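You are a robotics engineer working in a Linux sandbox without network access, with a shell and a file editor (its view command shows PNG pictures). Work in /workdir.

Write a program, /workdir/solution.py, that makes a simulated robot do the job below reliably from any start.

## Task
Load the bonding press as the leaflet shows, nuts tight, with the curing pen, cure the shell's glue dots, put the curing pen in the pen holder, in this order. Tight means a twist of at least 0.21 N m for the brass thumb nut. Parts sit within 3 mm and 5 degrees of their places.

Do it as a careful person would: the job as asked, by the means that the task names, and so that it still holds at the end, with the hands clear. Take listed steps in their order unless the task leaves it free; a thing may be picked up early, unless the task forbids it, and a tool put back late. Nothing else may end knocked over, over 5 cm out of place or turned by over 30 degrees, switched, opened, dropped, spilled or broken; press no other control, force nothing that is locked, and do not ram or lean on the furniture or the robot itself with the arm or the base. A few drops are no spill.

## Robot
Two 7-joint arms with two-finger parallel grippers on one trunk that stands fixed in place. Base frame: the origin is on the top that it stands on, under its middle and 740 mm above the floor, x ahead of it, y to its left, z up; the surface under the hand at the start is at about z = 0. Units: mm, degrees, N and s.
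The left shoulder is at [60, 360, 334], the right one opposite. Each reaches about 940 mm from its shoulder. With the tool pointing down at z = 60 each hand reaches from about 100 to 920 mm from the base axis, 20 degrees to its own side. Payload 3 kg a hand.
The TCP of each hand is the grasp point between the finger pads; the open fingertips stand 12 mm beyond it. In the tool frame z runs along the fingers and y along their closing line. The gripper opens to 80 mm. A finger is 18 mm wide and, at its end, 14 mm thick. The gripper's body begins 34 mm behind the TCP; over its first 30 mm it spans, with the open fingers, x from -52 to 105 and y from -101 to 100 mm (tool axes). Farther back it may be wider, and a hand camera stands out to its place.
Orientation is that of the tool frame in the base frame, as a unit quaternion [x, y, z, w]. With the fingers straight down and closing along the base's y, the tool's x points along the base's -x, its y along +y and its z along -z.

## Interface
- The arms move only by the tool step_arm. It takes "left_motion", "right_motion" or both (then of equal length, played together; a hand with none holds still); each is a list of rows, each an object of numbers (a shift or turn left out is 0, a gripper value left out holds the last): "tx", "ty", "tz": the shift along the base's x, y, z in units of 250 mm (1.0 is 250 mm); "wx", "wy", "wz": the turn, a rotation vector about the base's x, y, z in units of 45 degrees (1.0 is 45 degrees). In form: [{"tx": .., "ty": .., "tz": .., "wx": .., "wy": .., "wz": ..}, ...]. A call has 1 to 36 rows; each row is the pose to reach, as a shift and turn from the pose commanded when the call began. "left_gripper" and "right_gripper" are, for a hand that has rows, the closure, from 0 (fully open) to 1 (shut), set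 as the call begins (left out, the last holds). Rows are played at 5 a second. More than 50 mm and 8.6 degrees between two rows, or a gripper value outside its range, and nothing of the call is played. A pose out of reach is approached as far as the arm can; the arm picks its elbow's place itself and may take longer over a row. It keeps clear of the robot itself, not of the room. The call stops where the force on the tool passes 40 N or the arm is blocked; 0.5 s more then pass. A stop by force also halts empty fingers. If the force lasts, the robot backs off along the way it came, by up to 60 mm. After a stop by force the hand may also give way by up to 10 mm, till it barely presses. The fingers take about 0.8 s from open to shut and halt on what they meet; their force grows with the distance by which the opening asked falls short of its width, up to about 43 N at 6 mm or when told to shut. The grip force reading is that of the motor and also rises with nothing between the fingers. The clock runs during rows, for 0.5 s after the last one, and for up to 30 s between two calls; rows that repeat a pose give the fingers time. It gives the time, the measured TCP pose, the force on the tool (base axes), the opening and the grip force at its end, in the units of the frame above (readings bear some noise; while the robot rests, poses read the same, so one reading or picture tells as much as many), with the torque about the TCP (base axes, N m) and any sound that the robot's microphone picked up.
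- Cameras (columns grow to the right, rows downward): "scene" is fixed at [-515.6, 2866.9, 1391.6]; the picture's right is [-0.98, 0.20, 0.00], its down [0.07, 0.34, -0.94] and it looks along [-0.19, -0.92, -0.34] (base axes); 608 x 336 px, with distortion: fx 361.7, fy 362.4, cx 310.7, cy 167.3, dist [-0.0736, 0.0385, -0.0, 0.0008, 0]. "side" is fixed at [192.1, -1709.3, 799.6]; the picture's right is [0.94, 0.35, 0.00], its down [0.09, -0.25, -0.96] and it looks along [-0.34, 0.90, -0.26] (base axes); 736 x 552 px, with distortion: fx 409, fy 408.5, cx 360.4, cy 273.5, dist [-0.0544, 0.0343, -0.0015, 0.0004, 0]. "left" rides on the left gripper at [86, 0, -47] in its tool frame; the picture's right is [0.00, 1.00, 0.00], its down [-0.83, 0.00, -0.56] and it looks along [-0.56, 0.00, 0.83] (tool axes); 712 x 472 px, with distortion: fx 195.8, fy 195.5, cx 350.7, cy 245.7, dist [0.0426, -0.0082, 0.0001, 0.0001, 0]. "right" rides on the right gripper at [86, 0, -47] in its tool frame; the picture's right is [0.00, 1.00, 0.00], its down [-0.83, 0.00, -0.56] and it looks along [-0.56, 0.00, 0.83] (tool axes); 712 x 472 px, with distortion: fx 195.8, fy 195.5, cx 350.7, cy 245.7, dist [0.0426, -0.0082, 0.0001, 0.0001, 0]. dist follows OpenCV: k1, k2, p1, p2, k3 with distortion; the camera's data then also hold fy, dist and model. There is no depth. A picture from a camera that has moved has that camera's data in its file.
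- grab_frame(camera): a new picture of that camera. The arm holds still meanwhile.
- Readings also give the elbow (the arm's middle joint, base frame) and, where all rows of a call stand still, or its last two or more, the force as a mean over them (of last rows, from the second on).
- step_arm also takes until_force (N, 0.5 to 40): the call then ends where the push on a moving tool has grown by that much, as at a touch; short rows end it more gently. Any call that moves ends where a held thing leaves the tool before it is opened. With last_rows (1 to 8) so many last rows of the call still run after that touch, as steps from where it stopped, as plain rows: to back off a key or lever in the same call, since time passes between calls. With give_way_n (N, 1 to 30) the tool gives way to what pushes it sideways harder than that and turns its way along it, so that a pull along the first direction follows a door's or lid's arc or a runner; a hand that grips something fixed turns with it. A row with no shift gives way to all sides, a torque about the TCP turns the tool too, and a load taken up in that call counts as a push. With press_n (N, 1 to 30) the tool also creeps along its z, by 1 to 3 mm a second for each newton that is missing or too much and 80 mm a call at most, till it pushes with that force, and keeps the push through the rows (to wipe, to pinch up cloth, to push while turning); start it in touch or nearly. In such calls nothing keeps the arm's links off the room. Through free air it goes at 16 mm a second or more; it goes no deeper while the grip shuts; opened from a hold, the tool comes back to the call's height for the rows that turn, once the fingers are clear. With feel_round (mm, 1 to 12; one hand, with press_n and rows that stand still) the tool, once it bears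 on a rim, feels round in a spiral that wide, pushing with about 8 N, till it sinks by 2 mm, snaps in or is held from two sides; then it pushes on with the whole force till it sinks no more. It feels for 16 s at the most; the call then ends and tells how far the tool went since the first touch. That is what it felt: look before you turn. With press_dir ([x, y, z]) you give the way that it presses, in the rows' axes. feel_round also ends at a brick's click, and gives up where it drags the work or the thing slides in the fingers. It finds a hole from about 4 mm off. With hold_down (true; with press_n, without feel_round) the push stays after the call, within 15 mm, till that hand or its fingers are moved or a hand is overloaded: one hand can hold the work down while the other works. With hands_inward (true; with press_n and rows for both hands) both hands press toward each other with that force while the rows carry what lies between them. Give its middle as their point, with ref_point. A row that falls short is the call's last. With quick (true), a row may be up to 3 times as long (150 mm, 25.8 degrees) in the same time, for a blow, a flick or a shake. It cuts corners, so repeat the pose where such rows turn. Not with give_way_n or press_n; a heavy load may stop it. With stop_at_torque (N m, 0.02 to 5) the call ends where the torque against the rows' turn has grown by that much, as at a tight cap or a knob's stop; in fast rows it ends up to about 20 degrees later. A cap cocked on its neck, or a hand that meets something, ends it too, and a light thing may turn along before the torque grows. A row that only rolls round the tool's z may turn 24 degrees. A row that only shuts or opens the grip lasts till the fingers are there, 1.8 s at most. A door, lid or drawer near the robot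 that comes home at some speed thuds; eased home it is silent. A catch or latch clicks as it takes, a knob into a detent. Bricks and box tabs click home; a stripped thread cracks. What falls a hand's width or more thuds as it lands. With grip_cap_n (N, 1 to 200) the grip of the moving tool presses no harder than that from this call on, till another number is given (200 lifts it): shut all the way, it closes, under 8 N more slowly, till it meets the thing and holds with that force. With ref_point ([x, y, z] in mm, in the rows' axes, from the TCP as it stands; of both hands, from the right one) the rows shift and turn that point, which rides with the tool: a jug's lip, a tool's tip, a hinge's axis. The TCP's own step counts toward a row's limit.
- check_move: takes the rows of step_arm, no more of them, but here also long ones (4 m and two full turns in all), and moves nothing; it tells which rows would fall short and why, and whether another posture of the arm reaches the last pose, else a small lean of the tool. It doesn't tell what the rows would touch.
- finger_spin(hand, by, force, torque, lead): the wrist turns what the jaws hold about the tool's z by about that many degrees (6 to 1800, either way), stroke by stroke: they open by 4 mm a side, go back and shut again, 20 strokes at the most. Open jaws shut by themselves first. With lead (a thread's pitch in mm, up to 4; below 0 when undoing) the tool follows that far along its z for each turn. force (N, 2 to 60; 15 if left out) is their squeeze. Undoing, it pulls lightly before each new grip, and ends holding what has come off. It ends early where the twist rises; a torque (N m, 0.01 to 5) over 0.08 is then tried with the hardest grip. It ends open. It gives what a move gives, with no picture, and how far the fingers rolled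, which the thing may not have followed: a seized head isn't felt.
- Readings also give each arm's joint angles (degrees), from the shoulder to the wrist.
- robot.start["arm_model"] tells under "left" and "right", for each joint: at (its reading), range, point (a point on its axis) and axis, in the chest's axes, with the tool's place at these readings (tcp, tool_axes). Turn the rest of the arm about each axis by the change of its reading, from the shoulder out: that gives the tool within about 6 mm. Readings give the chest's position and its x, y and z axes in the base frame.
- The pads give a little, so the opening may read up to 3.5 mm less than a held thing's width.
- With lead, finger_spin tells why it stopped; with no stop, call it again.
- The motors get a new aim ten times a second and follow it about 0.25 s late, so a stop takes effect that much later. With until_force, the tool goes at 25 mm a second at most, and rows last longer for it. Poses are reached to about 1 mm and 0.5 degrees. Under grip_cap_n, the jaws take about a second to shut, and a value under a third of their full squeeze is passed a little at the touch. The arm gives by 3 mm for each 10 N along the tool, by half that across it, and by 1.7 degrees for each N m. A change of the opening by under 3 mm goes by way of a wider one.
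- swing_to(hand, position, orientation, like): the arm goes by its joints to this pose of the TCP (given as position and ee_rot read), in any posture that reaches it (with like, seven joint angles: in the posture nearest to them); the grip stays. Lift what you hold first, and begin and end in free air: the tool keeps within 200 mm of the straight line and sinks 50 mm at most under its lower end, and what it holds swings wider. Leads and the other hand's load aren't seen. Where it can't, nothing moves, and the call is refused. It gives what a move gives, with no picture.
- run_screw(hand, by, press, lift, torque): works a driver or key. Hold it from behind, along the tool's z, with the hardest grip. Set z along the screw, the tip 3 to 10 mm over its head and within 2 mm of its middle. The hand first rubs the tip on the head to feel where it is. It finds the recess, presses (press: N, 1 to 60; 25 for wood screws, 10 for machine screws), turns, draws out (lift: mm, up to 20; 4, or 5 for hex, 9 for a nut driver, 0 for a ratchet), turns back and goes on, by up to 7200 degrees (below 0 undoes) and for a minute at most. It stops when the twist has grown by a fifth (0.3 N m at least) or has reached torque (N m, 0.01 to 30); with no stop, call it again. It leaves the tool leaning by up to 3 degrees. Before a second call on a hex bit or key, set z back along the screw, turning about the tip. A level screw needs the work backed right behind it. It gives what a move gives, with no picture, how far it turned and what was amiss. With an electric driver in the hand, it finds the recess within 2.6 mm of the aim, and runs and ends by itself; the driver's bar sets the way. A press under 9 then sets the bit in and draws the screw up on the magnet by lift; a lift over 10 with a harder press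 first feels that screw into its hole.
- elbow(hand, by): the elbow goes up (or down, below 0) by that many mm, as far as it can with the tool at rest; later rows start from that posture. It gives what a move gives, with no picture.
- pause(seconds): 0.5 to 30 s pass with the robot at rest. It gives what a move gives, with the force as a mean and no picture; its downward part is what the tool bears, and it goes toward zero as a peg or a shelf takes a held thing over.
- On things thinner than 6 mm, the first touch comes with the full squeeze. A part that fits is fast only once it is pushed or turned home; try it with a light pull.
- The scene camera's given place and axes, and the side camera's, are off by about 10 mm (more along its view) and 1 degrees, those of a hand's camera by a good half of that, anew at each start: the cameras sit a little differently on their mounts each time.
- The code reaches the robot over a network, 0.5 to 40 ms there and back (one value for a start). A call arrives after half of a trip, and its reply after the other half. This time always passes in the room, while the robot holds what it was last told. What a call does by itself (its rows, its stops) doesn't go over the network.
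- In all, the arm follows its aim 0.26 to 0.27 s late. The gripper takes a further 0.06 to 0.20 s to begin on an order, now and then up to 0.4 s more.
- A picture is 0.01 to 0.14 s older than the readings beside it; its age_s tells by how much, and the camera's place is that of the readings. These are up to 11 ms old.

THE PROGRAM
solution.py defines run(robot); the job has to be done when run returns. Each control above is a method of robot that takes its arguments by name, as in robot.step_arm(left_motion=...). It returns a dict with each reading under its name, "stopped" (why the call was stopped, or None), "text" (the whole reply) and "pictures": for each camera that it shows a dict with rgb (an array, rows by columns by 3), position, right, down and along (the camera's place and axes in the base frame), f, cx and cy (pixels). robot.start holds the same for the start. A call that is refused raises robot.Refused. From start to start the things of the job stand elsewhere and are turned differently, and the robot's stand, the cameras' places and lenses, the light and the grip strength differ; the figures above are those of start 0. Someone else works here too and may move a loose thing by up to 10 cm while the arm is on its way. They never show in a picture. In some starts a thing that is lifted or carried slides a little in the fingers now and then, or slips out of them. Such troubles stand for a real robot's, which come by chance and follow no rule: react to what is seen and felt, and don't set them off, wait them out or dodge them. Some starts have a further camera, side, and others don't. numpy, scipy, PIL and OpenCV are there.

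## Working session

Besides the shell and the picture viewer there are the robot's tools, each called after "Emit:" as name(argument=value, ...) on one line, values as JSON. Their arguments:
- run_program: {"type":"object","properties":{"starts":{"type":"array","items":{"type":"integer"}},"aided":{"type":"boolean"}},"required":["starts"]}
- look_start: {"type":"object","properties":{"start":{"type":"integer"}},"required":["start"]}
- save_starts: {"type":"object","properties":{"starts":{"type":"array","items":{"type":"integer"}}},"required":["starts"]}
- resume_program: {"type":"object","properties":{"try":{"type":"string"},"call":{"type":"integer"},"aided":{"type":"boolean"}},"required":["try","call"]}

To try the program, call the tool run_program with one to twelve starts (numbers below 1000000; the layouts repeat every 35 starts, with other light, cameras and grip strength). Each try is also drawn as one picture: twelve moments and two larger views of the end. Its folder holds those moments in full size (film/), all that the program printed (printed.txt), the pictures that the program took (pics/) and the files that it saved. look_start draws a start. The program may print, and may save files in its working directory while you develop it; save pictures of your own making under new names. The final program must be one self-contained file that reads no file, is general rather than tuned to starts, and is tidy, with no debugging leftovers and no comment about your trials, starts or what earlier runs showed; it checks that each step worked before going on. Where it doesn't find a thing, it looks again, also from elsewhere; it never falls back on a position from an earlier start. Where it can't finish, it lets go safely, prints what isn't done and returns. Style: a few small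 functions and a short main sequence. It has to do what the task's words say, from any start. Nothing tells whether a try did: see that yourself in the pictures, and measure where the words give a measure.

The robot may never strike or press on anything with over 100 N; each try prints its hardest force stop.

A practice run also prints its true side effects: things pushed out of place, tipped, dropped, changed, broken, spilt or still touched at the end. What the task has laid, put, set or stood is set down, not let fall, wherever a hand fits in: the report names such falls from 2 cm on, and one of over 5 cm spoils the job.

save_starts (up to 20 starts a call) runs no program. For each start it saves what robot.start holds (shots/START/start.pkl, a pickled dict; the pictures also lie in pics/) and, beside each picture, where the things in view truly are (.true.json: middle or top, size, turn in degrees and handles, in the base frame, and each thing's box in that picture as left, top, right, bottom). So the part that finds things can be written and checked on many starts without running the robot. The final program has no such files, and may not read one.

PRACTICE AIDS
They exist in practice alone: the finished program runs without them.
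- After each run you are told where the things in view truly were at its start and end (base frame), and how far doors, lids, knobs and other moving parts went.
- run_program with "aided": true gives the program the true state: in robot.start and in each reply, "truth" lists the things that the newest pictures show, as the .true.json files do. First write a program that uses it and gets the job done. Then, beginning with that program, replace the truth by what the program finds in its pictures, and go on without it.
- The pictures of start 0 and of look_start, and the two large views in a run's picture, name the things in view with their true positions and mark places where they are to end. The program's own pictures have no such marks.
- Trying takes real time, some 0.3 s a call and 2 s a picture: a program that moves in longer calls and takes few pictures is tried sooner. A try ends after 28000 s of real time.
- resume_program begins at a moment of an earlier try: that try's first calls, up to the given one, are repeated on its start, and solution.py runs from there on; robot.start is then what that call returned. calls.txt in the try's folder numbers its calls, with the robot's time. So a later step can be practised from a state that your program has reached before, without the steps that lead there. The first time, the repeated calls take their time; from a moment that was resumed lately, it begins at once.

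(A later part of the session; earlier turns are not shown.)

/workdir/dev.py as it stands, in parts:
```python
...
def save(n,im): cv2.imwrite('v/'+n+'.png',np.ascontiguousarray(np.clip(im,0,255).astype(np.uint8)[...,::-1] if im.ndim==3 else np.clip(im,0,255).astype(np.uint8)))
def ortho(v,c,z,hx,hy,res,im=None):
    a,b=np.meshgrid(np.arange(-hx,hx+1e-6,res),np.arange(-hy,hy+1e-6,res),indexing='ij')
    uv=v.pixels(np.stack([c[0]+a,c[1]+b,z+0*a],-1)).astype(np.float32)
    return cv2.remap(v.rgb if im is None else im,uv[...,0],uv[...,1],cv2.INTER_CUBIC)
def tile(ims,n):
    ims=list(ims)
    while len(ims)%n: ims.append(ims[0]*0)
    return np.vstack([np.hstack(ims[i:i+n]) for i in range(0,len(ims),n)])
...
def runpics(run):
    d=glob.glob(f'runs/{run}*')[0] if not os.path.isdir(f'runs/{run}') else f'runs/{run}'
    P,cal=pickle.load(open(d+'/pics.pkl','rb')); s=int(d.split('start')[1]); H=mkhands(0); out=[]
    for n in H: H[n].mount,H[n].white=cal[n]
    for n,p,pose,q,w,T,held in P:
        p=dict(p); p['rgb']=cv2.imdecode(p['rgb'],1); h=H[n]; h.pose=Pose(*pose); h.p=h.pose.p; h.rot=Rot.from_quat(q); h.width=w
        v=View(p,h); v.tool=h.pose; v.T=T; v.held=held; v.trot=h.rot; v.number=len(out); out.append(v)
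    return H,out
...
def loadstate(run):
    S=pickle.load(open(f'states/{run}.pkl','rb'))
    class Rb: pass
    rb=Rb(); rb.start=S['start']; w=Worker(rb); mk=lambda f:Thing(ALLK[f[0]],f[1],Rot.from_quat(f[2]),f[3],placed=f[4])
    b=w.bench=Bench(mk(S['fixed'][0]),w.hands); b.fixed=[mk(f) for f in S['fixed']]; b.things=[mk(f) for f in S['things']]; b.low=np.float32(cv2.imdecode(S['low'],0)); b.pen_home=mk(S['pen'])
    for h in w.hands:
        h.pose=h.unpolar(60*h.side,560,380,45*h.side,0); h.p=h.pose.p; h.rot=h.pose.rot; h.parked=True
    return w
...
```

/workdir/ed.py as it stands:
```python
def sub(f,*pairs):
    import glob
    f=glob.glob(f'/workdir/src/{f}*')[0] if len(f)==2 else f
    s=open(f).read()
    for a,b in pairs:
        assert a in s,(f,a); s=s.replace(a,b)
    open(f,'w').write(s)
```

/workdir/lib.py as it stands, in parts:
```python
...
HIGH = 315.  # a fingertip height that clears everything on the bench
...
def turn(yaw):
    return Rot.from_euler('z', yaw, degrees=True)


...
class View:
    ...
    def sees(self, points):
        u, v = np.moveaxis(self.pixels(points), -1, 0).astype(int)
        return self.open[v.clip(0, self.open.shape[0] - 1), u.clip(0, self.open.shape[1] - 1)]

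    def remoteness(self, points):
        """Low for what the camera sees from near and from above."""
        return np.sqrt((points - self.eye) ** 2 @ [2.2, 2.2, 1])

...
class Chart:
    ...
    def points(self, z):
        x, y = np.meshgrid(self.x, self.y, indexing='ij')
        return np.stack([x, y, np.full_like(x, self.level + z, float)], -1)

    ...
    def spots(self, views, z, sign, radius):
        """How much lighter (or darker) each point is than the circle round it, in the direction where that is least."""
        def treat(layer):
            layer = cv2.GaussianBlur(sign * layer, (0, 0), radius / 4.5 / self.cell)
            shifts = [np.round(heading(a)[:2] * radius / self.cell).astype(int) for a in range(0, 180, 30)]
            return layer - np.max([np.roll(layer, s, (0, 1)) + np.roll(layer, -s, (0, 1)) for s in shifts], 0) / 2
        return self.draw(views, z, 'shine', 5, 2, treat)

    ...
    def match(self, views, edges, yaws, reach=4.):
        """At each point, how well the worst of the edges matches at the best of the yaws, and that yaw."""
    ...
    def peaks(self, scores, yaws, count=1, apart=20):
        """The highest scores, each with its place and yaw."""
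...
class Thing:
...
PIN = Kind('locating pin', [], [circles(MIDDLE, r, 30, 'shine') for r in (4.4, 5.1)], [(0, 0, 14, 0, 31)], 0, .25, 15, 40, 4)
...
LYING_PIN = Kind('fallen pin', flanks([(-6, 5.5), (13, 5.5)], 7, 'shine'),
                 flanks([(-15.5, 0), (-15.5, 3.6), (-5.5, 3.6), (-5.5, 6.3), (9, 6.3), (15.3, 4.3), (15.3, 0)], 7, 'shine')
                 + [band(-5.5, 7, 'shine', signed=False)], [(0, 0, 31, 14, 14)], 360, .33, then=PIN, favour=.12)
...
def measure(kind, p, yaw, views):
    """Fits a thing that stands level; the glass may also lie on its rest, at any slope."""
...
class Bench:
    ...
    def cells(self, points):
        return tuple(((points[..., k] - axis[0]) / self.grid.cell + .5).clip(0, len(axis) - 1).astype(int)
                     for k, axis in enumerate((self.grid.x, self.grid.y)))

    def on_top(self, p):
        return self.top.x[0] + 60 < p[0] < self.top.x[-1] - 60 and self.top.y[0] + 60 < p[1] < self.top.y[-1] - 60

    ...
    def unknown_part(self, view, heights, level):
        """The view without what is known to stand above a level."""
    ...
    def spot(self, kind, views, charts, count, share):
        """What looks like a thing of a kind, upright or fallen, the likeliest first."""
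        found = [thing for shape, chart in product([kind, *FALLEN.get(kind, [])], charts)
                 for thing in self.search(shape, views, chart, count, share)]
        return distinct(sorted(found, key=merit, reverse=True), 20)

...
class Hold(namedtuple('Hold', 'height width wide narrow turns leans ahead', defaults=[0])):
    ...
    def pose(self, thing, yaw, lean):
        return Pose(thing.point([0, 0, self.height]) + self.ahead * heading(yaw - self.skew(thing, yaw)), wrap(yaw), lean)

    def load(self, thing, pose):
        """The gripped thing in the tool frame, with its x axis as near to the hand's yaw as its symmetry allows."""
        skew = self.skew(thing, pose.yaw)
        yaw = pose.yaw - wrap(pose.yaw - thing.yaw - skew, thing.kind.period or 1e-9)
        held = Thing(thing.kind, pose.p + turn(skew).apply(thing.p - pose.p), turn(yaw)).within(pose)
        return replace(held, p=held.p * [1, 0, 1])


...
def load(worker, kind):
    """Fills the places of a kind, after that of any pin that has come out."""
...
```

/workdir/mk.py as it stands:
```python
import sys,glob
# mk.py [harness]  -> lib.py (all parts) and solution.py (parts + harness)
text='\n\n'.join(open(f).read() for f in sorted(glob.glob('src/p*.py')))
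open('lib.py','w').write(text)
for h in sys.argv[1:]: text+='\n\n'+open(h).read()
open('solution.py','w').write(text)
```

```bash
cd /workdir && cat dev.py; cat t_lp2.py; cat todo; cat ed.py
```

```text
import pickle,glob,time,sys,os
from lib import *
np.set_printoptions(precision=2,suppress=True,linewidth=160)
def mkhands(s=0):
    class Rb: pass
    rb=Rb(); rb.start=pickle.load(open(f'shots/{s%35}/start.pkl','rb'))
    return {n:Hand(rb,n) for n in ('left','right')}
def load(s,run='01[67]'):
    log,truth=pickle.load(open(glob.glob(f'runs/{run}_start{s}/log.pkl')[0],'rb')); H=mkhands(s); out=[]
    for tag,n,p,pose,w in log:
        p=dict(p); p['rgb']=cv2.imdecode(p['rgb'],1); H[n].pose=Pose(*pose); H[n].width=w; H[n].p=H[n].pose.p
        H[n].rot=Rot.from_matrix(np.array([p['right'],p['down'],p['along']]).T@np.array([[0,1,0],[-.8277,0,-.5611],[-.5611,0,.8277]]))
        v=View(p,H[n]); v.tool=H[n].pose; v.tag=tag; out.append(v)
    return H,out,truth
def save(n,im): cv2.imwrite('v/'+n+'.png',np.ascontiguousarray(np.clip(im,0,255).astype(np.uint8)[...,::-1] if im.ndim==3 else np.clip(im,0,255).astype(np.uint8)))
def ortho(v,c,z,hx,hy,res,im=None):
    a,b=np.meshgrid(np.arange(-hx,hx+1e-6,res),np.arange(-hy,hy+1e-6,res),indexing='ij')
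    uv=v.pixels(np.stack([c[0]+a,c[1]+b,z+0*a],-1)).astype(np.float32)
    return cv2.remap(v.rgb if im is None else im,uv[...,0],uv[...,1],cv2.INTER_CUBIC)
def tile(ims,n):
    ims=list(ims)
    while len(ims)%n: ims.append(ims[0]*0)
    return np.vstack([np.hstack(ims[i:i+n]) for i in range(0,len(ims),n)])
STARTS=[0,1,2,3,4,5,6,7,8,9,10,11,12,13,33]

def loadc(s):
    H,V,T=load(s); q,y,c=pickle.load(open('cal.pkl','rb'))[s]
    for n in H: H[n].mount,H[n].white=c[n]
    return H,V,T,(q,y)
def tof(T,v): 
    ts=[t for t in T if t['name']==v.tag]; return min(ts,key=lambda t:gap(t['centre'],v.tool.p))
STARTS.remove(12)

def runpics(run):
    d=glob.glob(f'runs/{run}*')[0] if not os.path.isdir(f'runs/{run}') else f'runs/{run}'
    P,cal=pickle.load(open(d+'/pics.pkl','rb')); s=int(d.split('start')[1]); H=mkhands(0); out=[]
    for n in H: H[n].mount,H[n].white=cal[n]
    for n,p,pose,q,w,T,held in P:
        p=dict(p); p['rgb']=cv2.imdecode(p['rgb'],1); h=H[n]; h.pose=Pose(*pose); h.p=h.pose.p; h.rot=Rot.from_quat(q); h.width=w
        v=View(p,h); v.tool=h.pose; v.T=T; v.held=held; v.trot=h.rot; v.number=len(out); out.append(v)
    return H,out
def zoom(v,p,half=40,k=4):
    u=v.pixels(np.array(p,float)).round().astype(int)
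    im=cv2.copyMakeBorder(v.rgb,half,half,half,half,cv2.BORDER_CONSTANT); u=np.clip(u,0,[v.rgb.shape[1]-1,v.rgb.shape[0]-1])
    return cv2.resize(im[u[1]:u[1]+2*half,u[0]:u[0]+2*half],None,fx=k,fy=k,interpolation=cv2.INTER_CUBIC)

KINDS={k.name:k for k in (PIN,SHELL,DISPLAY,GLASS,PLATE,NUT,PEN)}
TN = {'locating pin': 'locating pin', 'shell': 'grey cover shell', 'display': 'green display', 'glass': 'cover glass',
      'pressure plate': 'black pressure plate', 'thumb nut': 'brass thumb nut', 'curing pen': 'curing pen'}
def true_near(v,kind,p):
    ts=[t for t in v.T if t['name']==TN[kind.name]]
    return min(ts,key=lambda t:np.linalg.norm(np.array(t['centre'])-p)) if ts else None

ALLK={k.name:k for k in vars(sys.modules['lib']).values() if isinstance(k,Kind)}
def loadstate(run):
    S=pickle.load(open(f'states/{run}.pkl','rb'))
    class Rb: pass
    rb=Rb(); rb.start=S['start']; w=Worker(rb); mk=lambda f:Thing(ALLK[f[0]],f[1],Rot.from_quat(f[2]),f[3],placed=f[4])
    b=w.bench=Bench(mk(S['fixed'][0]),w.hands); b.fixed=[mk(f) for f in S['fixed']]; b.things=[mk(f) for f in S['things']]; b.low=np.float32(cv2.imdecode(S['low'],0)); b.pen_home=mk(S['pen'])
    for h in w.hands:
        h.pose=h.unpolar(60*h.side,560,380,45*h.side,0); h.p=h.pose.p; h.rot=h.pose.rot; h.parked=True
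    return w
def plan_view(b,c=None,half=(330,560),k=1.5):
    c=b.press.p if c is None else c
    ch=Chart((c[0],c[1],0),half,2/k); h=b.heights()[b.cells(ch.points(0))]
    im=cv2.applyColorMap(np.uint8(np.sqrt(np.minimum(h,200)/200)*255),cv2.COLORMAP_JET)[...,::-1].copy(); im[h==0]=230
    return im[::-1,::-1]
from dev import *
S=pickle.load(open('lp.pkl','rb'))
def run(kind=LYING_PIN,meas=measure,show=False):
    ims=[];bad=0
    for i,(n,t,g) in enumerate(S):
        c=np.array(t['centre'],float); z=c[2]-7; z=0 if z<20 else z
        ch=Chart((c[0]+3,c[1]-2,z),(30,30),2)
        scores,yaws=ch.match(g,kind.marks,np.arange(0,360,6))
        th=[replace(meas(kind,p,yaw,g),mark=s) for s,p,yaw in ch.peaks(scores,yaws,3) if s>MARK]
        th=sorted(th,key=lambda t:-t.mark*max(t.score,0))
        r=th[0] if th else Thing(kind,c,turn(0))
        e=wrap(r.yaw-t['yaw']-90); ok=gap(r.p,c)<2.5 and abs(e)<8; bad+=not ok
        if show or not ok: print(i,n,c,f'd{gap(r.p,c):.1f} e{e:.0f} s{r.score:.2f} m{r.mark:.2f}')
        im=np.ascontiguousarray(ortho(g[0],c,z+7,24,24,1/3))
        for k,q in enumerate(([-15.5,0,0],[15.5,0,0])):
            u=(r.point(q)-c)[:2]*3+72; cv2.circle(im,(int(u[1]),int(u[0])),2,(255,0,0) if k else (0,255,0),-1)
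        cv2.putText(im,str(i),(2,12),0,.45,(255,255,0)); ims.append(im)
    print('bad',bad); save('a',tile(ims,10))
if __name__=='__main__': run(show=True)
#!/bin/bash
rm -rf /workdir/states/lock*; python -c "import json,sys; json.dump(list(map(int,sys.argv[1:])),open('/workdir/states/todo.json','w'))" "$@"; python mk.py h_log.py h_dry.py h_multi.py
def sub(f,*pairs):
    import glob
    f=glob.glob(f'/workdir/src/{f}*')[0] if len(f)==2 else f
    s=open(f).read()
    for a,b in pairs:
        assert a in s,(f,a); s=s.replace(a,b)
    open(f,'w').write(s)
```

```bash
cd /workdir && ls runs | grep -E 'start(19|54|89|32|67|102)$'; ls states | head -50 | tr '\n' ' '; for s in 19 32; do python - <<E
import json
for t in json.load(open('shots/$s/pics/000_scene.true.json')) if False else []: pass
import glob
f=glob.glob('shots/$s/**/*.true.json',recursive=True)
seen=set()
for g in f:
    d=json.load(open(g))
    d=d if isinstance(d,list) else d.get('things',d)
    for t in d:
        if 'pin' in t['name'] and 'locating' in t['name']:
            k=str(t.get('centre',t.get('middle')))
            if k not in seen: seen.add(k); print($s,{a:t[a] for a in t if a in('centre','yaw','tilt')})
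E
done
```

```text
029_start32
030_start19
030_start32
031_start19
031_start32
032_start32
033_start32
034_start32
036_start32
037_start32
041_start32
042_start32
043_start32
044_start32
046_start89
049_start32
050_start32
052_start102
0.pkl 1.pkl 10.pkl 11.pkl 12.pkl 13.pkl 14.pkl 15.pkl 16.pkl 17.pkl 18.pkl 19.pkl 2.pkl 20.pkl 21.pkl 22.pkl 23.pkl 24.pkl 25.pkl 26.pkl 27.pkl 28.pkl 29.pkl 3.pkl 30.pkl 31.pkl 32.pkl 33.pkl 34.pkl 4.pkl 5.pkl 6.pkl 7.pkl 8.pkl 9.pkl lock21 lock4 todo.json 19 {'centre': [552.0, 130.0, 16.0], 'yaw': 111.0, 'tilt': 0}
19 {'centre': [188.0, -303.0, 16.0], 'yaw': -25.0, 'tilt': 0}
32 {'centre': [376.0, 51.0, 16.0], 'yaw': -106.0, 'tilt': 0}
32 {'centre': [484.0, 122.0, 16.0], 'yaw': 7.0, 'tilt': 0}
32 {'centre': [211.0, -161.0, 16.0], 'yaw': 114.0, 'tilt': 0}
```

```bash
cd /workdir && cat > t_wide.py <<'E'
from dev import *
import sys
def state(run,layout):
    H,V=runpics(run); w=loadstate(layout); b=w.bench
    return H,V,w,b
def surveys(V):
    idx=[k for k,v in enumerate(V) if abs(v.pose.p[2]-HIGH)<6]
    out=[];cur=[]
    for k in idx:
        if cur and k!=cur[-1]+1: out.append(cur);cur=[]
        cur.append(k)
    out.append(cur); return [o[:14] for o in out if len(o)>9]
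if __name__=='__main__':
  for run,lay,true in ('052_start102',32,(217,38)),('046_start89',19,(216,42)):
    H,V,w,b=state(run,lay)
    print(run,[(t.kind.name,t.p.round()) for t in b.things if t.kind.upright is PIN],surveys(V))
    b.things=[t for t in b.things if t.kind is not LYING_PIN]
    for s in surveys(V):
        t0=time.time(); r=b.spot(PIN,[V[k] for k in s],[b.top],2,.6)
        print(s[0],[(t.kind.name,t.p[:2].round().tolist(),round(float(t.score),2),round(t.mark,2)) for t in r],round(time.time()-t0,1))
E
python mk.py h_log.py; python -u t_wide.py
```

```text
052_start102 [('locating pin', array([376.,  51.,   0.])), ('fallen pin', array([216.,  38.,   0.])), ('locating pin', array([482., 121.,   0.])), ('locating pin', array([ 210., -162.,    0.]))] [[0, 1, 2, 3, 4, 5, 6, 7, 8, 9, 10, 11, 12, 13], [22, 23, 24, 25, 26, 27, 28, 29, 30, 31, 32, 33, 34, 35], [42, 43, 44, 45, 46, 47, 48, 49, 50, 51, 52, 53, 54, 55], [65, 66, 67, 68, 69, 70, 71, 72, 73, 74, 75, 76, 77, 78], [87, 88, 89, 90, 91, 92, 93, 94, 95, 96, 97, 98, 99, 100]]
0 [] 7.6
22 [] 7.5
42 [] 7.2
65 [] 7.7
87 [('locating pin', [213.0, 44.0], 0.22, 0.24)] 7.8
046_start89 [('locating pin', array([214.,  13.,   0.])), ('locating pin', array([551., 130.,   0.])), ('locating pin', array([ 188., -303.,    0.])), ('locating pin', array([160., 189.,   0.]))] [[0, 1, 2, 3, 4, 5, 6, 7, 8, 9, 10, 11, 12, 13]]
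0 [] 7.1
```

```bash
cd /workdir && ./lg 046_start89 . 200 | grep -v -- '-> \[\] ' | head -70; python - <<'E'
from dev import *
for r in '046_start89','031_start19','030_start19','052_start102','049_start32':
    try: H,V=runpics(r)
    except Exception as e: print(r,e); continue
    ts={(tuple(t['centre']),t['yaw'],t['tilt']) for v in V[:14] for t in v.T if t['name']=='locating pin'}
    print(r,ts)
E
```

```text
    0 get_bearings
    2  survey [[45 330 20] [18 480 15] [0 330 20] [-14 480 15] [-45 520 15] [-40 330 20]]
   51   -> [#0 #1 #2 #3 #4 #5] 
   95   -> [<leaflet [ 464.5 -135.3    0. ] y-91.2 s0.56 m0.56>] 
   95   -> [<card [ 486.1 -435.2    0. ] y-89.8 s0.76 m1.09>] 
   95   -> [<pen [ 339.7 -470.6    0. ] s0.71 m0.61>] 
   95   -> [<plate [ 252.1 -413.3    0. ] y87.5 s0.54 m0.60>] 
   95   -> [<shell [ 348.2 -130.5    0. ] y101.7 s0.70 m0.85>] 
   95   -> [<display [ 36.3 197.5   0. ] y171.0 s0.66 m0.73>] 
   95   -> [<nut [ 270.6 -284.2    0. ] s0.80 m0.84> <nut [ 405.6 -323.7    0. ] s0.81 m0.78>] 
   95   -> [<glass [386.7 182.7  13. ] y68.3 t14.4 s0.52 m0.61>] 
   95   -> [<pin [ 187.8 -303.2    0. ] s0.82 m0.89> <pin [214.4  12.8   0. ] s0.79 m0.66> <pin [159.9 188.2   0. ] s0.79 m0.64> <pin [549.9 129.5   0. ] s0.68 m0.71>] 
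   95  ->  <press [ 224.9 -100.1    0. ] y90.0>
<leaflet [ 464.5 -135.3    0. ] y-91.2 s0.56 m0.56>
<card [ 486.1 -435.2    0. ] y-89.8 s0.76 m1.09>
<holder [ 339.9 -470.3    0. ] y0.0>
<pen [ 339.9 -470.3    6. ] s0.80 m0.00>
<plate [ 252.1 -413.3    0. ] y87.5 s0.54 m0.60>
<shell [ 348.2 -130.5    0. ] y101.7 s0.70 m0.85>
<display [ 36.3 197.5   0. ] y171.0 s0.66 m0.73>
<nut [ 270.6 -284.2    0. ] s0.80 m0.84>
<nut [ 405.6 -323.7    0. ] s0.81 m0.78>
<glass [386.7 182.7  13. ] y68.3 t14.4 s0.52 m0.61>
<pin [ 187.8 -303.2    0. ] s0.82 m0.89>
<pin [214.4  12.8   0. ] s0.79 m0.66>
<pin [159.9 188.2   0. ] s0.79 m0.64>
<pin [549.9 129.5   0. ] s0.68 m0.71>[array([ -4.8,  -3.6, -13.8,   0.4,   0.2,   0. ]), array([-3.1,  1.8, -1.7, -0.1,  0.5, -0.2])](np.float64(0.0750151501554086), np.float64(0.0), 14, 15)
   95 load pin
   95  choose <pin [214.4  12.8   0. ] s0.79 m0.66> [<pin [188.4 -64.1  54. ]>] [  ]
   95  bring_out <pin [214.4  12.8   0. ] s0.79 m0.66>
   95   move_aside <pin [214.4  12.8   0. ] s0.79 m0.66> pin [     ]
   95    choose <pin [214.4  12.8   0. ] s0.79 m0.66> [<pin [530.  329.9   0. ]>] [     ]
  135     -> [r w21 (214.4,12.8,29.0 y90 l50)->(530.0,329.9,29.0 y-150 l50)] 
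  145      ->  <pin [213.4  12.8   0. ] s0.79 m0.66>TRUE[214.0, 13.0, 16.0] y145.0 t0 z[0.0, 31.0]
  157     ->  width 13.4 force 22.7
  163      ->  #23 w13.4 held [-18.4   0.   16.4] centre [533.7 331.   54.8] TRUE[533.0, 331.0, 52.0] y-95.0 t0 z[36.0, 67.0]
  170     STOP r (528.8,329.8,27.7 y-150 l50) F [0.3, -0.2, -0.2] 5 :  
  170     -> True (528.8,329.8,27.7 y-150 l50) F[0.3, -0.2, -0.2]
  173    -> True 
  173   -> True 
  173  choose <pin [ 187.8 -303.2    0. ] s0.82 m0.89> [<pin [188.4 -64.1  54. ]>] [  ]
  190  bring_out <pin [ 187.8 -303.2    0. ] s0.82 m0.89>
  190   move_aside <pin [ 187.8 -303.2    0. ] s0.82 m0.89> pin [     ]
  190    choose <pin [ 187.8 -303.2    0. ] s0.82 m0.89> [<pin [ 350.  -260.1    0. ]>] [     ]
  190     -> [l w21 (183.2,-307.1,29.0 y-140 l-30)->(495.2,396.9,29.0 y-30 l-30)] 
  236      ->  <pin [ 187.3 -302.7    0. ] s0.82 m0.89>TRUE[188.0, -303.0, 16.0] y-25.0 t0 z[0.0, 31.0]
  250     ->  width 12.9 force 23.0
  257      ->  #25 w12.8 held [20.3  0.  24.2] centre [490.6 399.4  53. ] TRUE[490.0, 400.0, 55.0] y86.0 t0 z[40.0, 71.0]
  264     STOP l (495.3,398.3,28.8 y-30 l-30) F [0.6, -1.0, 0.6] 7 :  
  264     -> True (495.3,398.3,28.8 y-30 l-30) F[0.6, -1.0, 0.6]
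  268    -> True 
  268   -> True 
  268  choose <pin [159.9 188.2   0. ] s0.79 m0.64> [<pin [188.4 -64.1  54. ]>] [  ]
  280   -> [r w30 (159.9,188.2,24.0 y-100 l10)->(261.4,-64.1,78.0 y0 l10)] 
  292    ->  <pin [159.2 188.8   0. ] s0.79 m0.64>TRUE[160.0, 189.0, 16.0] y76.0 t0 z[0.0, 31.0]
  304   ->  width 12.8 force 22.9
  310  SOUND heard: thud
  311  FORCED pin (233.4,43.8,129.9 y141 l10)
  311  !! load the pin slipped out of the fingers
  313 find_near pin [233.4  43.8 129.9]
  324   -> [<pin [219.4  47.    0. ] s0.39 m0.48>] 
  324   -> [<pin [216.4  41.3   0. ] y101.4 s0.59 m2.00> <pin [309.1 -69.5   0. ] y41.1 s0.26 m0.71>] 
  324   -> [<pin [ 270.1 -125.    64. ] y146.9 s0.20 m1.52>] 
  324   -> [<pin [218.5  49.3   0. ] s0.36 m0.48>] 
  344   -> [<pin [216.2  41.4   0. ] y99.5 s0.54 m1.38>] 
  344   -> [<pin [216.9  49.7   0. ] s0.27 m0.35>] 
  344  ->  KNOWN fallen_pin<pin [216.2  41.4   0. ] y99.5 s0.54 m1.38> TRUE ((216.0, 42.0, 7.0), -172.0, 90, (-2.0, 16.0))
  344 load pin
  344  choose <pin [216.2  41.4   0. ] y99.5 s0.54 m1.38> [<pin [188.4 -64.1  54. ]>] [ ]
  344   -> [r w30 (214.5,51.3,16.2 y99 l40)->(269.4,-68.7,79.5 y150 l-50)] 
046_start89 {((160.0, 189.0, 16.0), 76.0, 0), ((214.0, 13.0, 16.0), 145.0, 0), ((188.0, -303.0, 16.0), -25.0, 0), ((552.0, 130.0, 16.0), 111.0, 0)}
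031_start19 {((160.0, 189.0, 16.0), 76.0, 0), ((214.0, 13.0, 16.0), 145.0, 0), ((188.0, -303.0, 16.0), -25.0, 0), ((552.0, 130.0, 16.0), 111.0, 0)}
030_start19 [Errno 2] No such file or directory: 'runs/030_start19/pics.pkl'
052_start102 {((217.0, 38.0, 7.0), 91.0, 90), ((376.0, 51.0, 16.0), -106.0, 0), ((211.0, -161.0, 16.0), 114.0, 0), ((484.0, 122.0, 16.0), 7.0, 0)}
049_start32 set()
```

```bash
cd /workdir && python -u - <<'E'
from t_wide import *
H,V,w,b=state('052_start102',32)
b.things=[t for t in b.things if t.kind is not LYING_PIN]
ims=[]
for s in surveys(V):
    vs=sorted([V[k] for k in s if V[k].sees(np.array([217,38,7.]))],key=lambda v:v.remoteness(np.array([217,38,7.])))[:4]
    ims+=[ortho(v,(217,38),7,60,60,.5) for v in vs]
save('a',tile(ims[:16],4))
heights=b.heights()
for s in surveys(V):
    views=[V[k] for k in s]
    for paint in (0,20):
        vs=[b.unknown_part(v,heights*(heights>paint),0) for v in views]
        sc,yw=b.top.match(vs,LYING_PIN.marks,np.arange(0,180,6))
        pts=b.top.points(0); free=heights[b.cells(pts)]<1
        inner=np.zeros_like(free); inner[30:-30,30:-30]=True
        pk=b.top.peaks(np.where(free&inner,sc,-9),yw,8)
        print(s[0],paint,[(round(a,2),p[:2].round().astype(int).tolist(),round(float(measure(LYING_PIN,p,y,vs).score),2)) for a,p,y in pk])
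E
```

```text
0 0 [(0.8, [211, 36], 0.42), (0.46, [211, -278], 0.0), (0.39, [213, -350], 0.36), (0.38, [31, -76], 0.13), (0.34, [201, -160], 0.5), (0.32, [291, -134], 0.17), (0.32, [197, -184], 0.3), (0.31, [79, 166], 0.23)]
0 20 [(1.11, [483, 0], 0.4), (0.91, [453, -24], 0.41), (0.9, [415, -488], 0.29), (0.8, [211, 36], 0.42), (0.7, [483, 20], 0.37), (0.64, [485, 54], 0.38), (0.63, [389, -484], 0.31), (0.6, [483, -20], 0.37)]
22 0 [(0.45, [273, -368], 0.21), (0.44, [71, 252], 0.08), (0.44, [209, -250], 0.42), (0.43, [321, -368], 0.17), (0.42, [241, -366], 0.18), (0.41, [487, 112], 0.0), (0.41, [235, 48], 0.21), (0.4, [621, 4], 0.02)]
22 20 [(1.14, [483, -12], 0.44), (1.07, [387, -662], 0.43), (1.04, [481, 10], 0.44), (0.78, [423, -346], 0.31), (0.73, [485, 60], 0.34), (0.73, [481, 32], 0.36), (0.68, [453, -24], 0.37), (0.67, [217, -352], 0.26)]
42 0 [(0.49, [237, 32], 0.22), (0.44, [603, -58], 0.0), (0.41, [551, -12], 0.12), (0.4, [113, -278], 0.07), (0.4, [559, -62], 0.0), (0.39, [281, 130], 0.1), (0.39, [369, 40], 0.03), (0.37, [211, -296], 0.0)]
42 20 [(1.3, [483, -2], 0.45), (0.99, [527, -552], 0.41), (0.9, [453, -24], 0.38), (0.87, [481, 18], 0.45), (0.73, [485, 54], 0.36), (0.63, [425, -340], 0.31), (0.62, [387, -664], 0.47), (0.57, [483, -22], 0.37)]
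65 0 [(0.59, [349, -224], 0.09), (0.46, [371, 32], 0.03), (0.42, [215, 36], 0.3), (0.38, [349, -244], 0.05), (0.36, [239, 28], 0.17), (0.35, [319, -136], 0.15), (0.34, [239, 48], 0.23), (0.33, [259, -360], 0.2)]
65 20 [(1.11, [387, -662], 0.48), (1.04, [483, 2], 0.45), (0.86, [481, 22], 0.45), (0.78, [483, 54], 0.37), (0.76, [451, -24], 0.38), (0.75, [339, -352], 0.24), (0.69, [481, -18], 0.38), (0.64, [347, -234], 0.09)]
87 0 [(0.68, [213, 36], 0.42), (0.48, [143, -382], 0.07), (0.48, [405, -452], 0.09), (0.47, [295, -146], 0.0), (0.45, [211, -256], 0.0), (0.4, [437, -474], 0.07), (0.39, [77, 174], 0.25), (0.37, [421, -486], 0.0)]
87 20 [(1.07, [483, -8], 0.36), (1.03, [521, -534], 0.3), (0.97, [453, -24], 0.39), (0.88, [415, -488], 0.28), (0.69, [483, 16], 0.4), (0.68, [213, 36], 0.42), (0.68, [401, -664], 0.45), (0.64, [213, -348], 0.3)]
```

View /workdir/v/a.png

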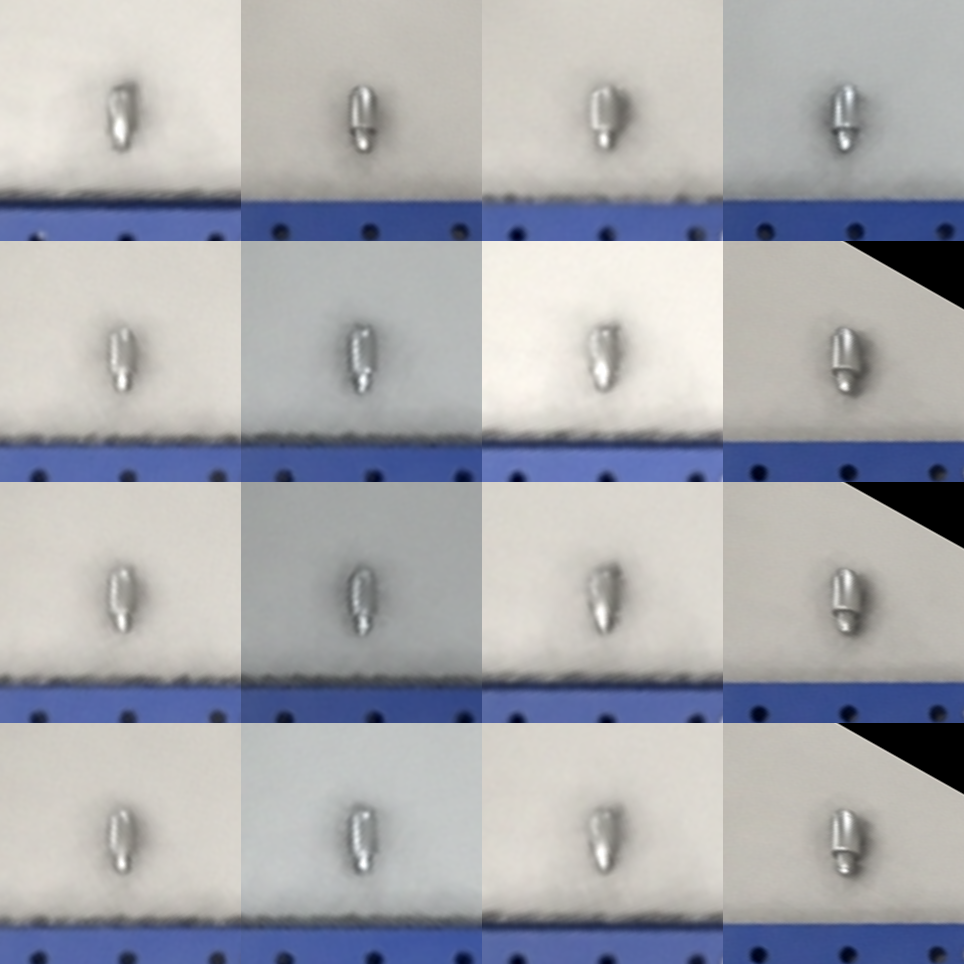

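```bash
cd /workdir && python -u - <<'E'
from t_wide import *
H,V,w,b=state('052_start102',32)
b.things=[t for t in b.things if t.kind is not LYING_PIN]
heights=b.heights(); ims=[]
for s in surveys(V):
    views=[V[k] for k in s]
    vs=[b.unknown_part(v,heights,0) for v in views]
    pts=b.top.points(0); free=heights[b.cells(pts)]<1
    inner=np.zeros_like(free); inner[30:-30,30:-30]=True
    for z,r in (3.,22),(5.,18):
        sc=b.top.spots(vs,z,-1,r)
        pk=b.top.peaks(np.where(free&inner,sc,-9),0*sc,6)
        print(s[0],r,[(round(a,2),p[:2].round().astype(int).tolist()) for a,p,y in pk])
    ims.append(np.where(free,sc*200+40,0)[::-1,::-1])
save('a',tile(ims[:4],2))
E
```

```text
0 22 [(1.11, [215, 44]), (0.77, [207, -180]), (0.59, [423, -324]), (0.47, [421, -256]), (0.47, [415, -356]), (0.47, [385, -480])]
0 18 [(0.99, [213, 46]), (0.83, [203, -174]), (0.48, [209, -314]), (0.48, [385, -478]), (0.48, [369, 62]), (0.46, [39, 134])]
22 22 [(1.07, [215, 44]), (0.89, [207, -190]), (0.7, [485, 134]), (0.61, [407, -354]), (0.61, [209, -302]), (0.6, [373, 64])]
22 18 [(1.02, [215, 46]), (0.88, [209, -190]), (0.79, [223, -496]), (0.74, [47, -46]), (0.63, [485, 134]), (0.59, [371, 64])]
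42 22 [(1.2, [215, 46]), (0.94, [207, -182]), (0.57, [207, -148]), (0.54, [209, -240]), (0.54, [387, -482]), (0.5, [407, -462])]
42 18 [(1.2, [207, -182]), (1.12, [215, 46]), (0.66, [209, -240]), (0.54, [209, -266]), (0.53, [47, 140]), (0.51, [207, -148])]
65 22 [(1.13, [213, 44]), (0.86, [207, -188]), (0.76, [389, -492]), (0.57, [207, -306]), (0.51, [407, -460]), (0.47, [209, -208])]
65 18 [(1.08, [213, 46]), (0.89, [207, -188]), (0.78, [387, -492]), (0.64, [207, -306]), (0.57, [209, -238]), (0.53, [407, -460])]
87 22 [(1.1, [215, 44]), (0.81, [53, 40]), (0.81, [209, -194]), (0.59, [409, -318]), (0.58, [133, 122]), (0.52, [407, -356])]
87 18 [(0.97, [215, 46]), (0.9, [55, 40]), (0.74, [209, -194]), (0.65, [409, -318]), (0.65, [63, -20]), (0.59, [307, -444])]
```

```bash
cd /workdir && ./lg 052_start105 'load pin' 190 | grep -v -- '-> \[\] ' | grep -v "STOP\|-> True\|width" | sed -n 1,110p
```

```text
(no output)
```

```bash
cd /workdir && ./lg 052_start105 . 190 | grep -v -- '-> \[\] ' | grep -v "STOP\|-> True\|width" | sed -n 25,130p
```

```text
<pin [388.  207.4   0. ] s0.92 m0.89>
<pin [315.8 430.6   0. ] s0.84 m0.89>
<pin [145.1 113.8   0. ] s0.45 m0.61>[array([ 0.2, -1.2,  5.4, -0. , -0.2,  0.1]), array([  0.4,  -1.1, -14.3,  -0.4,   0. ,  -0. ])]
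   94 load pin
   94  choose <pin [145.1 113.8   0. ] s0.45 m0.61> [<pin [238.6  85.5  54. ]>] [  ]
  133   -> [r w30 (145.1,113.8,24.0 y130 l10)->(238.6,85.5,78.0 y-180 l10)] 
  143    ->  <pin [145.3 114.    0. ] s0.45 m0.61>TRUE[145.0, 115.0, 16.0] y-1.0 t0 z[0.0, 31.0]
  156    ->  #23 w12.7 held [-4.5 -0.  24. ] centre [238.8  86.2 110.1] TRUE[238.0, 86.0, 110.0] y50.0 t0 z[94.0, 126.0]
  166   -> <pin [238.7  85.3  54. ] s0.99 m0.00> off [ 0.1 -0.2  0. ] TRUE[238.0, 86.0, 70.0] y50.0 t0 z[54.0, 85.0]
  166  choose <pin [363.5 171.4   0. ] s0.92 m0.89> [<pin [311.6  85.5  54. ]>] [  ]
  166   -> [r w30 (363.5,171.4,24.0 y90 l10)->(311.6,85.5,78.0 y0 l10)] 
  176    ->  <pin [364. 171.   0.] s0.92 m0.89>TRUE[364.0, 172.0, 16.0] y-74.0 t0 z[0.0, 31.0]
  194    ->  #26 w12.9 held [-3.7 -0.  23.6] centre [312.1  85.1 109.4] TRUE[313.0, 85.0, 110.0] y-165.0 t1 z[94.0, 125.0]
  204   -> <pin [311.6  84.9  54. ] s1.00 m0.00> off [ 0.  -0.6  0. ] TRUE[312.0, 86.0, 70.0] y-165.0 t0 z[54.0, 85.0]
  204  choose <pin [388.  207.4   0. ] s0.92 m0.89> [<pin [311.6  13.5  54. ]>] [  ]
  204   -> [r w30 (388.0,207.4,24.0 y100 l10)->(311.6,13.5,78.0 y60 l10)] 
  214    ->  <pin [388.  207.1   0. ] s0.92 m0.89>TRUE[388.0, 208.0, 16.0] y126.0 t0 z[0.0, 31.0]
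  227    ->  #29 w12.7 held [-4.3 -0.  23.9] centre [310.9  12.6 109.6] TRUE[312.0, 14.0, 110.0] y86.0 t1 z[94.0, 125.0]
  237   -> <pin [310.7  13.9  54. ] s1.00 m0.00> off [-0.9  0.4  0. ] TRUE[311.0, 14.0, 70.0] y86.0 t0 z[54.0, 85.0]
  237  choose <pin [315.8 430.6   0. ] s0.84 m0.89> [<pin [238.6  13.5  54. ]>] [  ]
  249   -> [l w30 (315.8,430.6,24.0 y0 l20)->(238.6,13.5,78.0 y-180 l20)] 
  254    ->  <pin [315.1 430.6   0. ] s0.84 m0.89>TRUE[316.0, 431.0, 16.0] y7.0 t0 z[0.0, 31.0]
  268   !! take the pin slipped out of the fingers
  268  !! load the pin slipped out of the fingers
  269 find_near pin [315.5 431.   63.8]
  278   -> [<pin [315.9 431.4   0. ] s0.88 m0.89>] 
  278   -> [<pin [300.  148.1  64. ] y6.5 s0.21 m1.31>] 
  278   -> [<pin [314.4 428.8   0. ] s0.21 m0.89>] 
  298   -> [<pin [316.  431.5   0. ] s0.68 m0.64>] 
  298  ->  KNOWN locating_pin<pin [316.  431.5   0. ] s0.68 m0.64> TRUE ((316.0, 432.0, 16.0), 9.0, 0, (0.0, 31.0))
  298 load pin
  298  choose <pin [316.  431.5   0. ] s0.68 m0.64> [<pin [238.6  13.5  54. ]>] [  ]
  298   -> [l w30 (316.0,431.5,24.0 y0 l20)->(238.6,13.5,78.0 y-180 l20)] 
  304    ->  <pin [314.8 430.9   0. ] s0.68 m0.64>TRUE[316.0, 432.0, 16.0] y9.0 t0 z[0.0, 31.0]
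  316   !! take the pin slipped out of the fingers
  316  !! load the pin slipped out of the fingers
  317 find_near pin [314.3 431.   63.8]
  327   -> [<pin [316.3 430.5   0. ] s0.89 m0.72>] 
  327   -> [<pin [291.2 139.7  64. ] y73.8 s0.42 m0.79> <pin [310.6 140.1  64. ] y87.4 s0.27 m0.33>] 
  327   -> [<pin [315.6 433.5   0. ] s0.23 m0.72>] 
  346   -> [<pin [316.1 430.6   0. ] s0.69 m0.57>] 
  346  ->  KNOWN locating_pin<pin [316.1 430.6   0. ] s0.69 m0.57> TRUE ((316.0, 431.0, 16.0), 10.0, 0, (0.0, 31.0))
  346 load pin
  346  choose <pin [316.1 430.6   0. ] s0.69 m0.57> [<pin [238.6  13.5  54. ]>] [  ]
  346   -> [l w30 (316.1,430.6,24.0 y0 l20)->(238.6,13.5,78.0 y-180 l20)] 
  355    ->  <pin [315.1 430.4   0. ] s0.69 m0.57>TRUE[316.0, 431.0, 16.0] y10.0 t0 z[0.0, 31.0]
  374  SOUND heard: thud
  374  !! load the pin slipped out of the fingers
  375 find_near pin [309.4  93.4 129.8]
  386   -> [<pin [391.8 119.9   0. ] s0.63 m0.77>] 
  386   -> [<pin [304.3 -35.4  64. ] s0.21 m0.22>] 
  386   -> [<pin [391.6 115.    0. ] s0.31 m0.77>] 
  407   -> [<pin [395.8 117.2   0. ] s0.36 m0.66>] 
  407   -> [<pin [398.3 112.1   0. ] y-72.0 s0.43 m1.42>] 
  407   -> [<pin [397.5 116.9   0. ] s0.37 m0.66>] 
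  407  ->  KNOWN fallen_pin<pin [398.3 112.1   0. ] y-72.0 s0.43 m1.42> TRUE ((394.0, 122.0, 7.0), 162.0, 90, (-1.0, 15.0))
  407 load pin
  407  choose <pin [398.3 112.1   0. ] y-72.0 s0.43 m1.42> [<pin [238.6  13.5  54. ]>] [ ]
  407  bring_out <pin [398.3 112.1   0. ] y-72.0 s0.43 m1.42>
  407   move_aside <pin [398.3 112.1   0. ] y-72.0 s0.43 m1.42> fallen pin [     ]
  407    choose <pin [398.3 112.1   0. ] y-72.0 s0.43 m1.42> [] [     ]
  407    -> False 
  407   slide <pin [398.3 112.1   0. ] y-72.0 s0.43 m1.42> [35.  60.6  0. ]
  420     ->  <pin [398.3 112.1   0. ] y-72.0 s0.43 m1.42>TRUE[394.0, 122.0, 7.0] y162.0 t90 z[-1.0, 15.0]
  428   find_near pin [422.8 154.5   0. ]
  441     -> [<pin [405.6 130.5   0. ] s0.51 m0.89>] 
  441     -> [<pin [401.1 114.6   0. ] y-79.4 s0.62 m1.19>] 
  441     -> [<pin [404.6 128.7   0. ] s0.44 m0.89>] 
  458     -> [<pin [403.  123.6   0. ] s0.35 m0.48>] 
  458     -> [<pin [401.2 121.4   0. ] y93.7 s0.32 m1.21>] 
  458    ->  KNOWN fallen_pin<pin [401.2 121.4   0. ] y93.7 s0.32 m1.21> TRUE ((400.0, 130.0, 7.0), 161.0, 90, (-1.0, 15.0))
  458  choose <pin [401.2 121.4   0. ] y93.7 s0.32 m1.21> [<pin [238.6  13.5  54. ]>] [ ]
  458  bring_out <pin [401.2 121.4   0. ] y93.7 s0.32 m1.21>
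  458   move_aside <pin [401.2 121.4   0. ] y93.7 s0.32 m1.21> fallen pin [     ]
  458    choose <pin [401.2 121.4   0. ] y93.7 s0.32 m1.21> [] [     ]
  458    -> False 
  471   slide <pin [401.2 121.4   0. ] y93.7 s0.32 m1.21> [-28.3  28.3   0. ]
  484     ->  <pin [401.2 121.4   0. ] y93.7 s0.32 m1.21>TRUE[400.0, 130.0, 7.0] y161.0 t90 z[-1.0, 15.0]
  491   find_near pin [381.4 141.2   0. ]
  503     -> [<pin [394.6 133.    0. ] s0.52 m0.89>] 
  503     -> [<pin [394.4 137.2   0. ] y-102.9 s0.39 m1.18>] 
  503     -> [<pin [395.4 136.2   0. ] s0.36 m0.89>] 
  522     -> [<pin [396.5 130.4   0. ] s0.36 m0.53>] 
  522     -> [<pin [394.5 137.5   0. ] y-110.3 s0.40 m1.24>] 
  522     -> [<pin [395.5 131.4   0. ] s0.23 m0.53>] 
  522    ->  KNOWN fallen_pin<pin [394.5 137.5   0. ] y-110.3 s0.40 m1.24> TRUE ((394.0, 138.0, 7.0), 161.0, 90, (-3.0, 17.0))
  522  choose <pin [394.5 137.5   0. ] y-110.3 s0.40 m1.24> [<pin [238.6  13.5  54. ]>] [ ]
  522  bring_out <pin [394.5 137.5   0. ] y-110.3 s0.40 m1.24>
  522   move_aside <pin [394.5 137.5   0. ] y-110.3 s0.40 m1.24> fallen pin [     ]
  522    choose <pin [394.5 137.5   0. ] y-110.3 s0.40 m1.24> [<pin [390.  209.5   0. ] y-90.0>] [     ]
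  522     -> [l w42 (394.5,137.5,16.2 y-20 l30)->(460.0,189.5,16.2 y-120 l30)] 
  536      ->  <pin [395.  137.1   0. ] y-108.6 s0.40 m1.24>TRUE[394.0, 138.0, 7.0] y161.0 t90 z[-3.0, 17.0]
  553      ->  #71 w30.1 held [-8.2  0.  13.7] centre [460.1 190.1  36.2] TRUE[394.0, 138.0, 7.0] y161.0 t90 z[-3.0, 17.0]
  563  choose <pin [460.  189.5   0. ] y150.0> [<pin [238.6  13.5  54. ]>] [ ]
  571   -> [l w30 (451.3,194.5,15.5 y-30 l-20)->(234.3,6.1,79.5 y-120 l70)] 
  581    find_near pin [460.  189.5   0. ]
  592      -> [<pin [464.1 192.3   0. ] s0.31 m0.89>] 
  592      -> [<pin [454.9 200.6   0. ] y113.7 s0.38 m1.12> <pin [627.5 295.9   0. ] y-64.8 s0.39 m0.46>] 
  592      -> [<pin [458.8 196.1   0. ] s0.30 m0.89>] 
  631      -> [<pin [460.5 190.6   0. ] y145.7 s0.31 m1.74>] 
  631     ->  KNOWN fallen_pin<pin [460.5 190.6   0. ] y145.7 s0.31 m1.74> TRUE ((460.0, 191.0, 7.0), 59.0, 90, (-3.0, 17.0))
  631    !! recheck the fallen pin is not where it was
  631   !! take the fallen pin is not where it was
  631  !! load the fallen pin is not where it was
  631 load pin
  631  choose <pin [460.5 190.6   0. ] y145.7 s0.31 m1.74> [<pin [238.6  13.5  54. ]>] [ ]
```

```bash
cd /workdir && python - <<'E'
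from ed import sub
sub('p3',
("""        if kind.upright is PIN:  # they have no colour, so that parts of other things could pass for them
            views = [self.unknown_part(view, heights, chart.level) for view in views]
""","""        if kind.upright is PIN:  # they have no colour, so that parts of other things could pass for them
            low = 20 * (kind is LYING_PIN and free.size < 5000)  # close up, blotting out a low thing would cut into a pin beside it
            views = [self.unknown_part(view, heights * (heights > low), chart.level) for view in views]
"""),
("""        return [thing for thing in things if thing.score > share * kind.sure][:count]
""","""        return [thing for thing in things if thing.score > share * kind.sure
                and (kind is not LYING_PIN or heights[self.cells(thing.p)] < chart.level + 1)][:count]
"""),
("""    def note_racks(self""","""    def dark_patches(self, kind, views, chart):
        \"\"\"Places on the bench where something unknown casts a shadow, as guesses at a thing of a kind.\"\"\"
        heights = self.heights()
        scores = chart.spots([self.unknown_part(view, heights, 0) for view in views], 3., -1, 22)
        free = cv2.erode(np.uint8(heights[self.cells(chart.points(0))] == 0), np.ones((5, 5))) > 0
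        return [Thing(kind, p, turn(0)) for score, p, _ in chart.peaks(scores * free, scores, 2) if score > .6 and self.on_top(p)]

    def note_racks(self"""))
E
python mk.py h_log.py; grep -n "search fallen pin" runs/052_start105/log.txt | cut -c1-120 | head -40; grep -n "search fallen pin" runs/052_start102/log.txt | cut -c1-120 | grep "#[0-9]* #[0-9]* #[0-9]* #[0-9]*\]" | head -40
```

```text
96:  278  search fallen pin [#32 #33 #34] 2 0.60
98:  278  search fallen pin [#32 #33 #34] 2 0.60
100:  278  search fallen pin [#32 #33 #34] 2 0.60
102:  278  search fallen pin [#32 #33 #34] 2 0.60
104:  278  search fallen pin [#32 #33 #34] 2 0.60
118:  298  search fallen pin [#35 #36 #37 #38] 1 0.90
143:  327  search fallen pin [#40 #41 #42] 2 0.60
145:  327  search fallen pin [#40 #41 #42] 2 0.60
147:  327  search fallen pin [#40 #41 #42] 2 0.60
149:  327  search fallen pin [#40 #41 #42] 2 0.60
151:  327  search fallen pin [#40 #41 #42] 2 0.60
165:  346  search fallen pin [#43 #44 #45 #46] 1 0.90
191:  386  search fallen pin [#48 #49 #50] 2 0.60
193:  386  search fallen pin [#48 #49 #50] 2 0.60
195:  386  search fallen pin [#48 #49 #50] 2 0.60
197:  386  search fallen pin [#48 #49 #50] 2 0.60
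199:  386  search fallen pin [#48 #49 #50] 2 0.60
213:  407  search fallen pin [#51 #52 #53 #54] 1 0.90
241:  441    search fallen pin [#56 #57 #58] 2 0.60
243:  441    search fallen pin [#56 #57 #58] 2 0.60
245:  441    search fallen pin [#56 #57 #58] 2 0.60
247:  441    search fallen pin [#56 #57 #58] 2 0.60
249:  441    search fallen pin [#56 #57 #58] 2 0.60
263:  458    search fallen pin [#59 #60 #61 #62] 1 0.90
291:  503    search fallen pin [#64 #65 #66] 2 0.60
293:  503    search fallen pin [#64 #65 #66] 2 0.60
295:  503    search fallen pin [#64 #65 #66] 2 0.60
297:  503    search fallen pin [#64 #65 #66] 2 0.60
299:  503    search fallen pin [#64 #65 #66] 2 0.60
313:  522    search fallen pin [#67 #68 #69 #70] 1 0.90
350:  592     search fallen pin [#73 #74 #75] 2 0.60
352:  592     search fallen pin [#73 #74 #75] 2 0.60
354:  592     search fallen pin [#73 #74 #75] 2 0.60
356:  592     search fallen pin [#73 #74 #75] 2 0.60
358:  592     search fallen pin [#73 #74 #75] 2 0.60
372:  610     search fallen pin [#76 #77 #78] 1 0.90
378:  631     search fallen pin [#79 #80 #81 #82] 1 0.90
412:  688  search fallen pin [#84 #85 #86] 2 0.60
414:  688  search fallen pin [#84 #85 #86] 2 0.60
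416:  688  search fallen pin [#84 #85 #86] 2 0.60
94:  333  search fallen pin [#42 #43 #44 #45 #46 #47] 2 0.60
96:  333  search fallen pin [#42 #43 #44 #45 #46 #47] 2 0.60
98:  333  search fallen pin [#42 #43 #44 #45 #46 #47] 2 0.60
100:  333  search fallen pin [#42 #43 #44 #45 #46 #47] 2 0.60
102:  333  search fallen pin [#42 #43 #44 #45 #46 #47] 2 0.60
116:  373  search fallen pin [#56 #57 #58 #59] 1 0.90
150:  470  search fallen pin [#65 #66 #67 #68 #69 #70] 2 0.60
152:  470  search fallen pin [#65 #66 #67 #68 #69 #70] 2 0.60
154:  470  search fallen pin [#65 #66 #67 #68 #69 #70] 2 0.60
156:  470  search fallen pin [#65 #66 #67 #68 #69 #70] 2 0.60
158:  470  search fallen pin [#65 #66 #67 #68 #69 #70] 2 0.60
172:  499  search fallen pin [#79 #80 #81 #82] 1 0.90
178:  518  search fallen pin [#83 #84 #85 #86] 1 0.90
194:  577  search fallen pin [#87 #88 #89 #90 #91 #92] 2 0.60
196:  577  search fallen pin [#87 #88 #89 #90 #91 #92] 2 0.60
198:  577  search fallen pin [#87 #88 #89 #90 #91 #92] 2 0.60
200:  577  search fallen pin [#87 #88 #89 #90 #91 #92] 2 0.60
202:  577  search fallen pin [#87 #88 #89 #90 #91 #92] 2 0.60
216:  616  search fallen pin [#101 #102 #103 #104] 1 0.90
222:  648  search fallen pin [#105 #106 #107 #108] 1 0.90
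228:  668  search fallen pin [#109 #110 #111 #112] 1 0.90
288:  786       search fallen pin [#118 #119 #120 #121] 1 0.90
371:  929       search fallen pin [#128 #129 #130 #131] 1 0.90
444: 1032  search fallen pin [#137 #138 #139 #140] 1 0.90
506: 1131       search fallen pin [#146 #147 #148 #149] 1 0.90
621: 1331       search fallen pin [#158 #159 #160 #161] 1 0.90
688: 1422       search fallen pin [#167 #168 #169 #170] 1 0.90
755: 1520       search fallen pin [#176 #177 #178 #179] 1 0.90
822: 1616      search fallen pin [#185 #186 #187 #188] 1 0.90
875: 1678    search fallen pin [#193 #194 #195 #196] 1 0.90
924: 1736    search fallen pin [#201 #202 #203 #204] 1 0.90
973: 1797    search fallen pin [#209 #210 #211 #212] 1 0.90
1022: 1857    search fallen pin [#217 #218 #219 #220] 1 0.90
1072: 1911    search fallen pin [#225 #226 #227 #228] 1 0.90
1122: 1968    search fallen pin [#233 #234 #235 #236] 1 0.90
1172: 2024    search fallen pin [#241 #242 #243 #244] 1 0.90
1221: 2081    search fallen pin [#249 #250 #251 #252] 1 0.90
```

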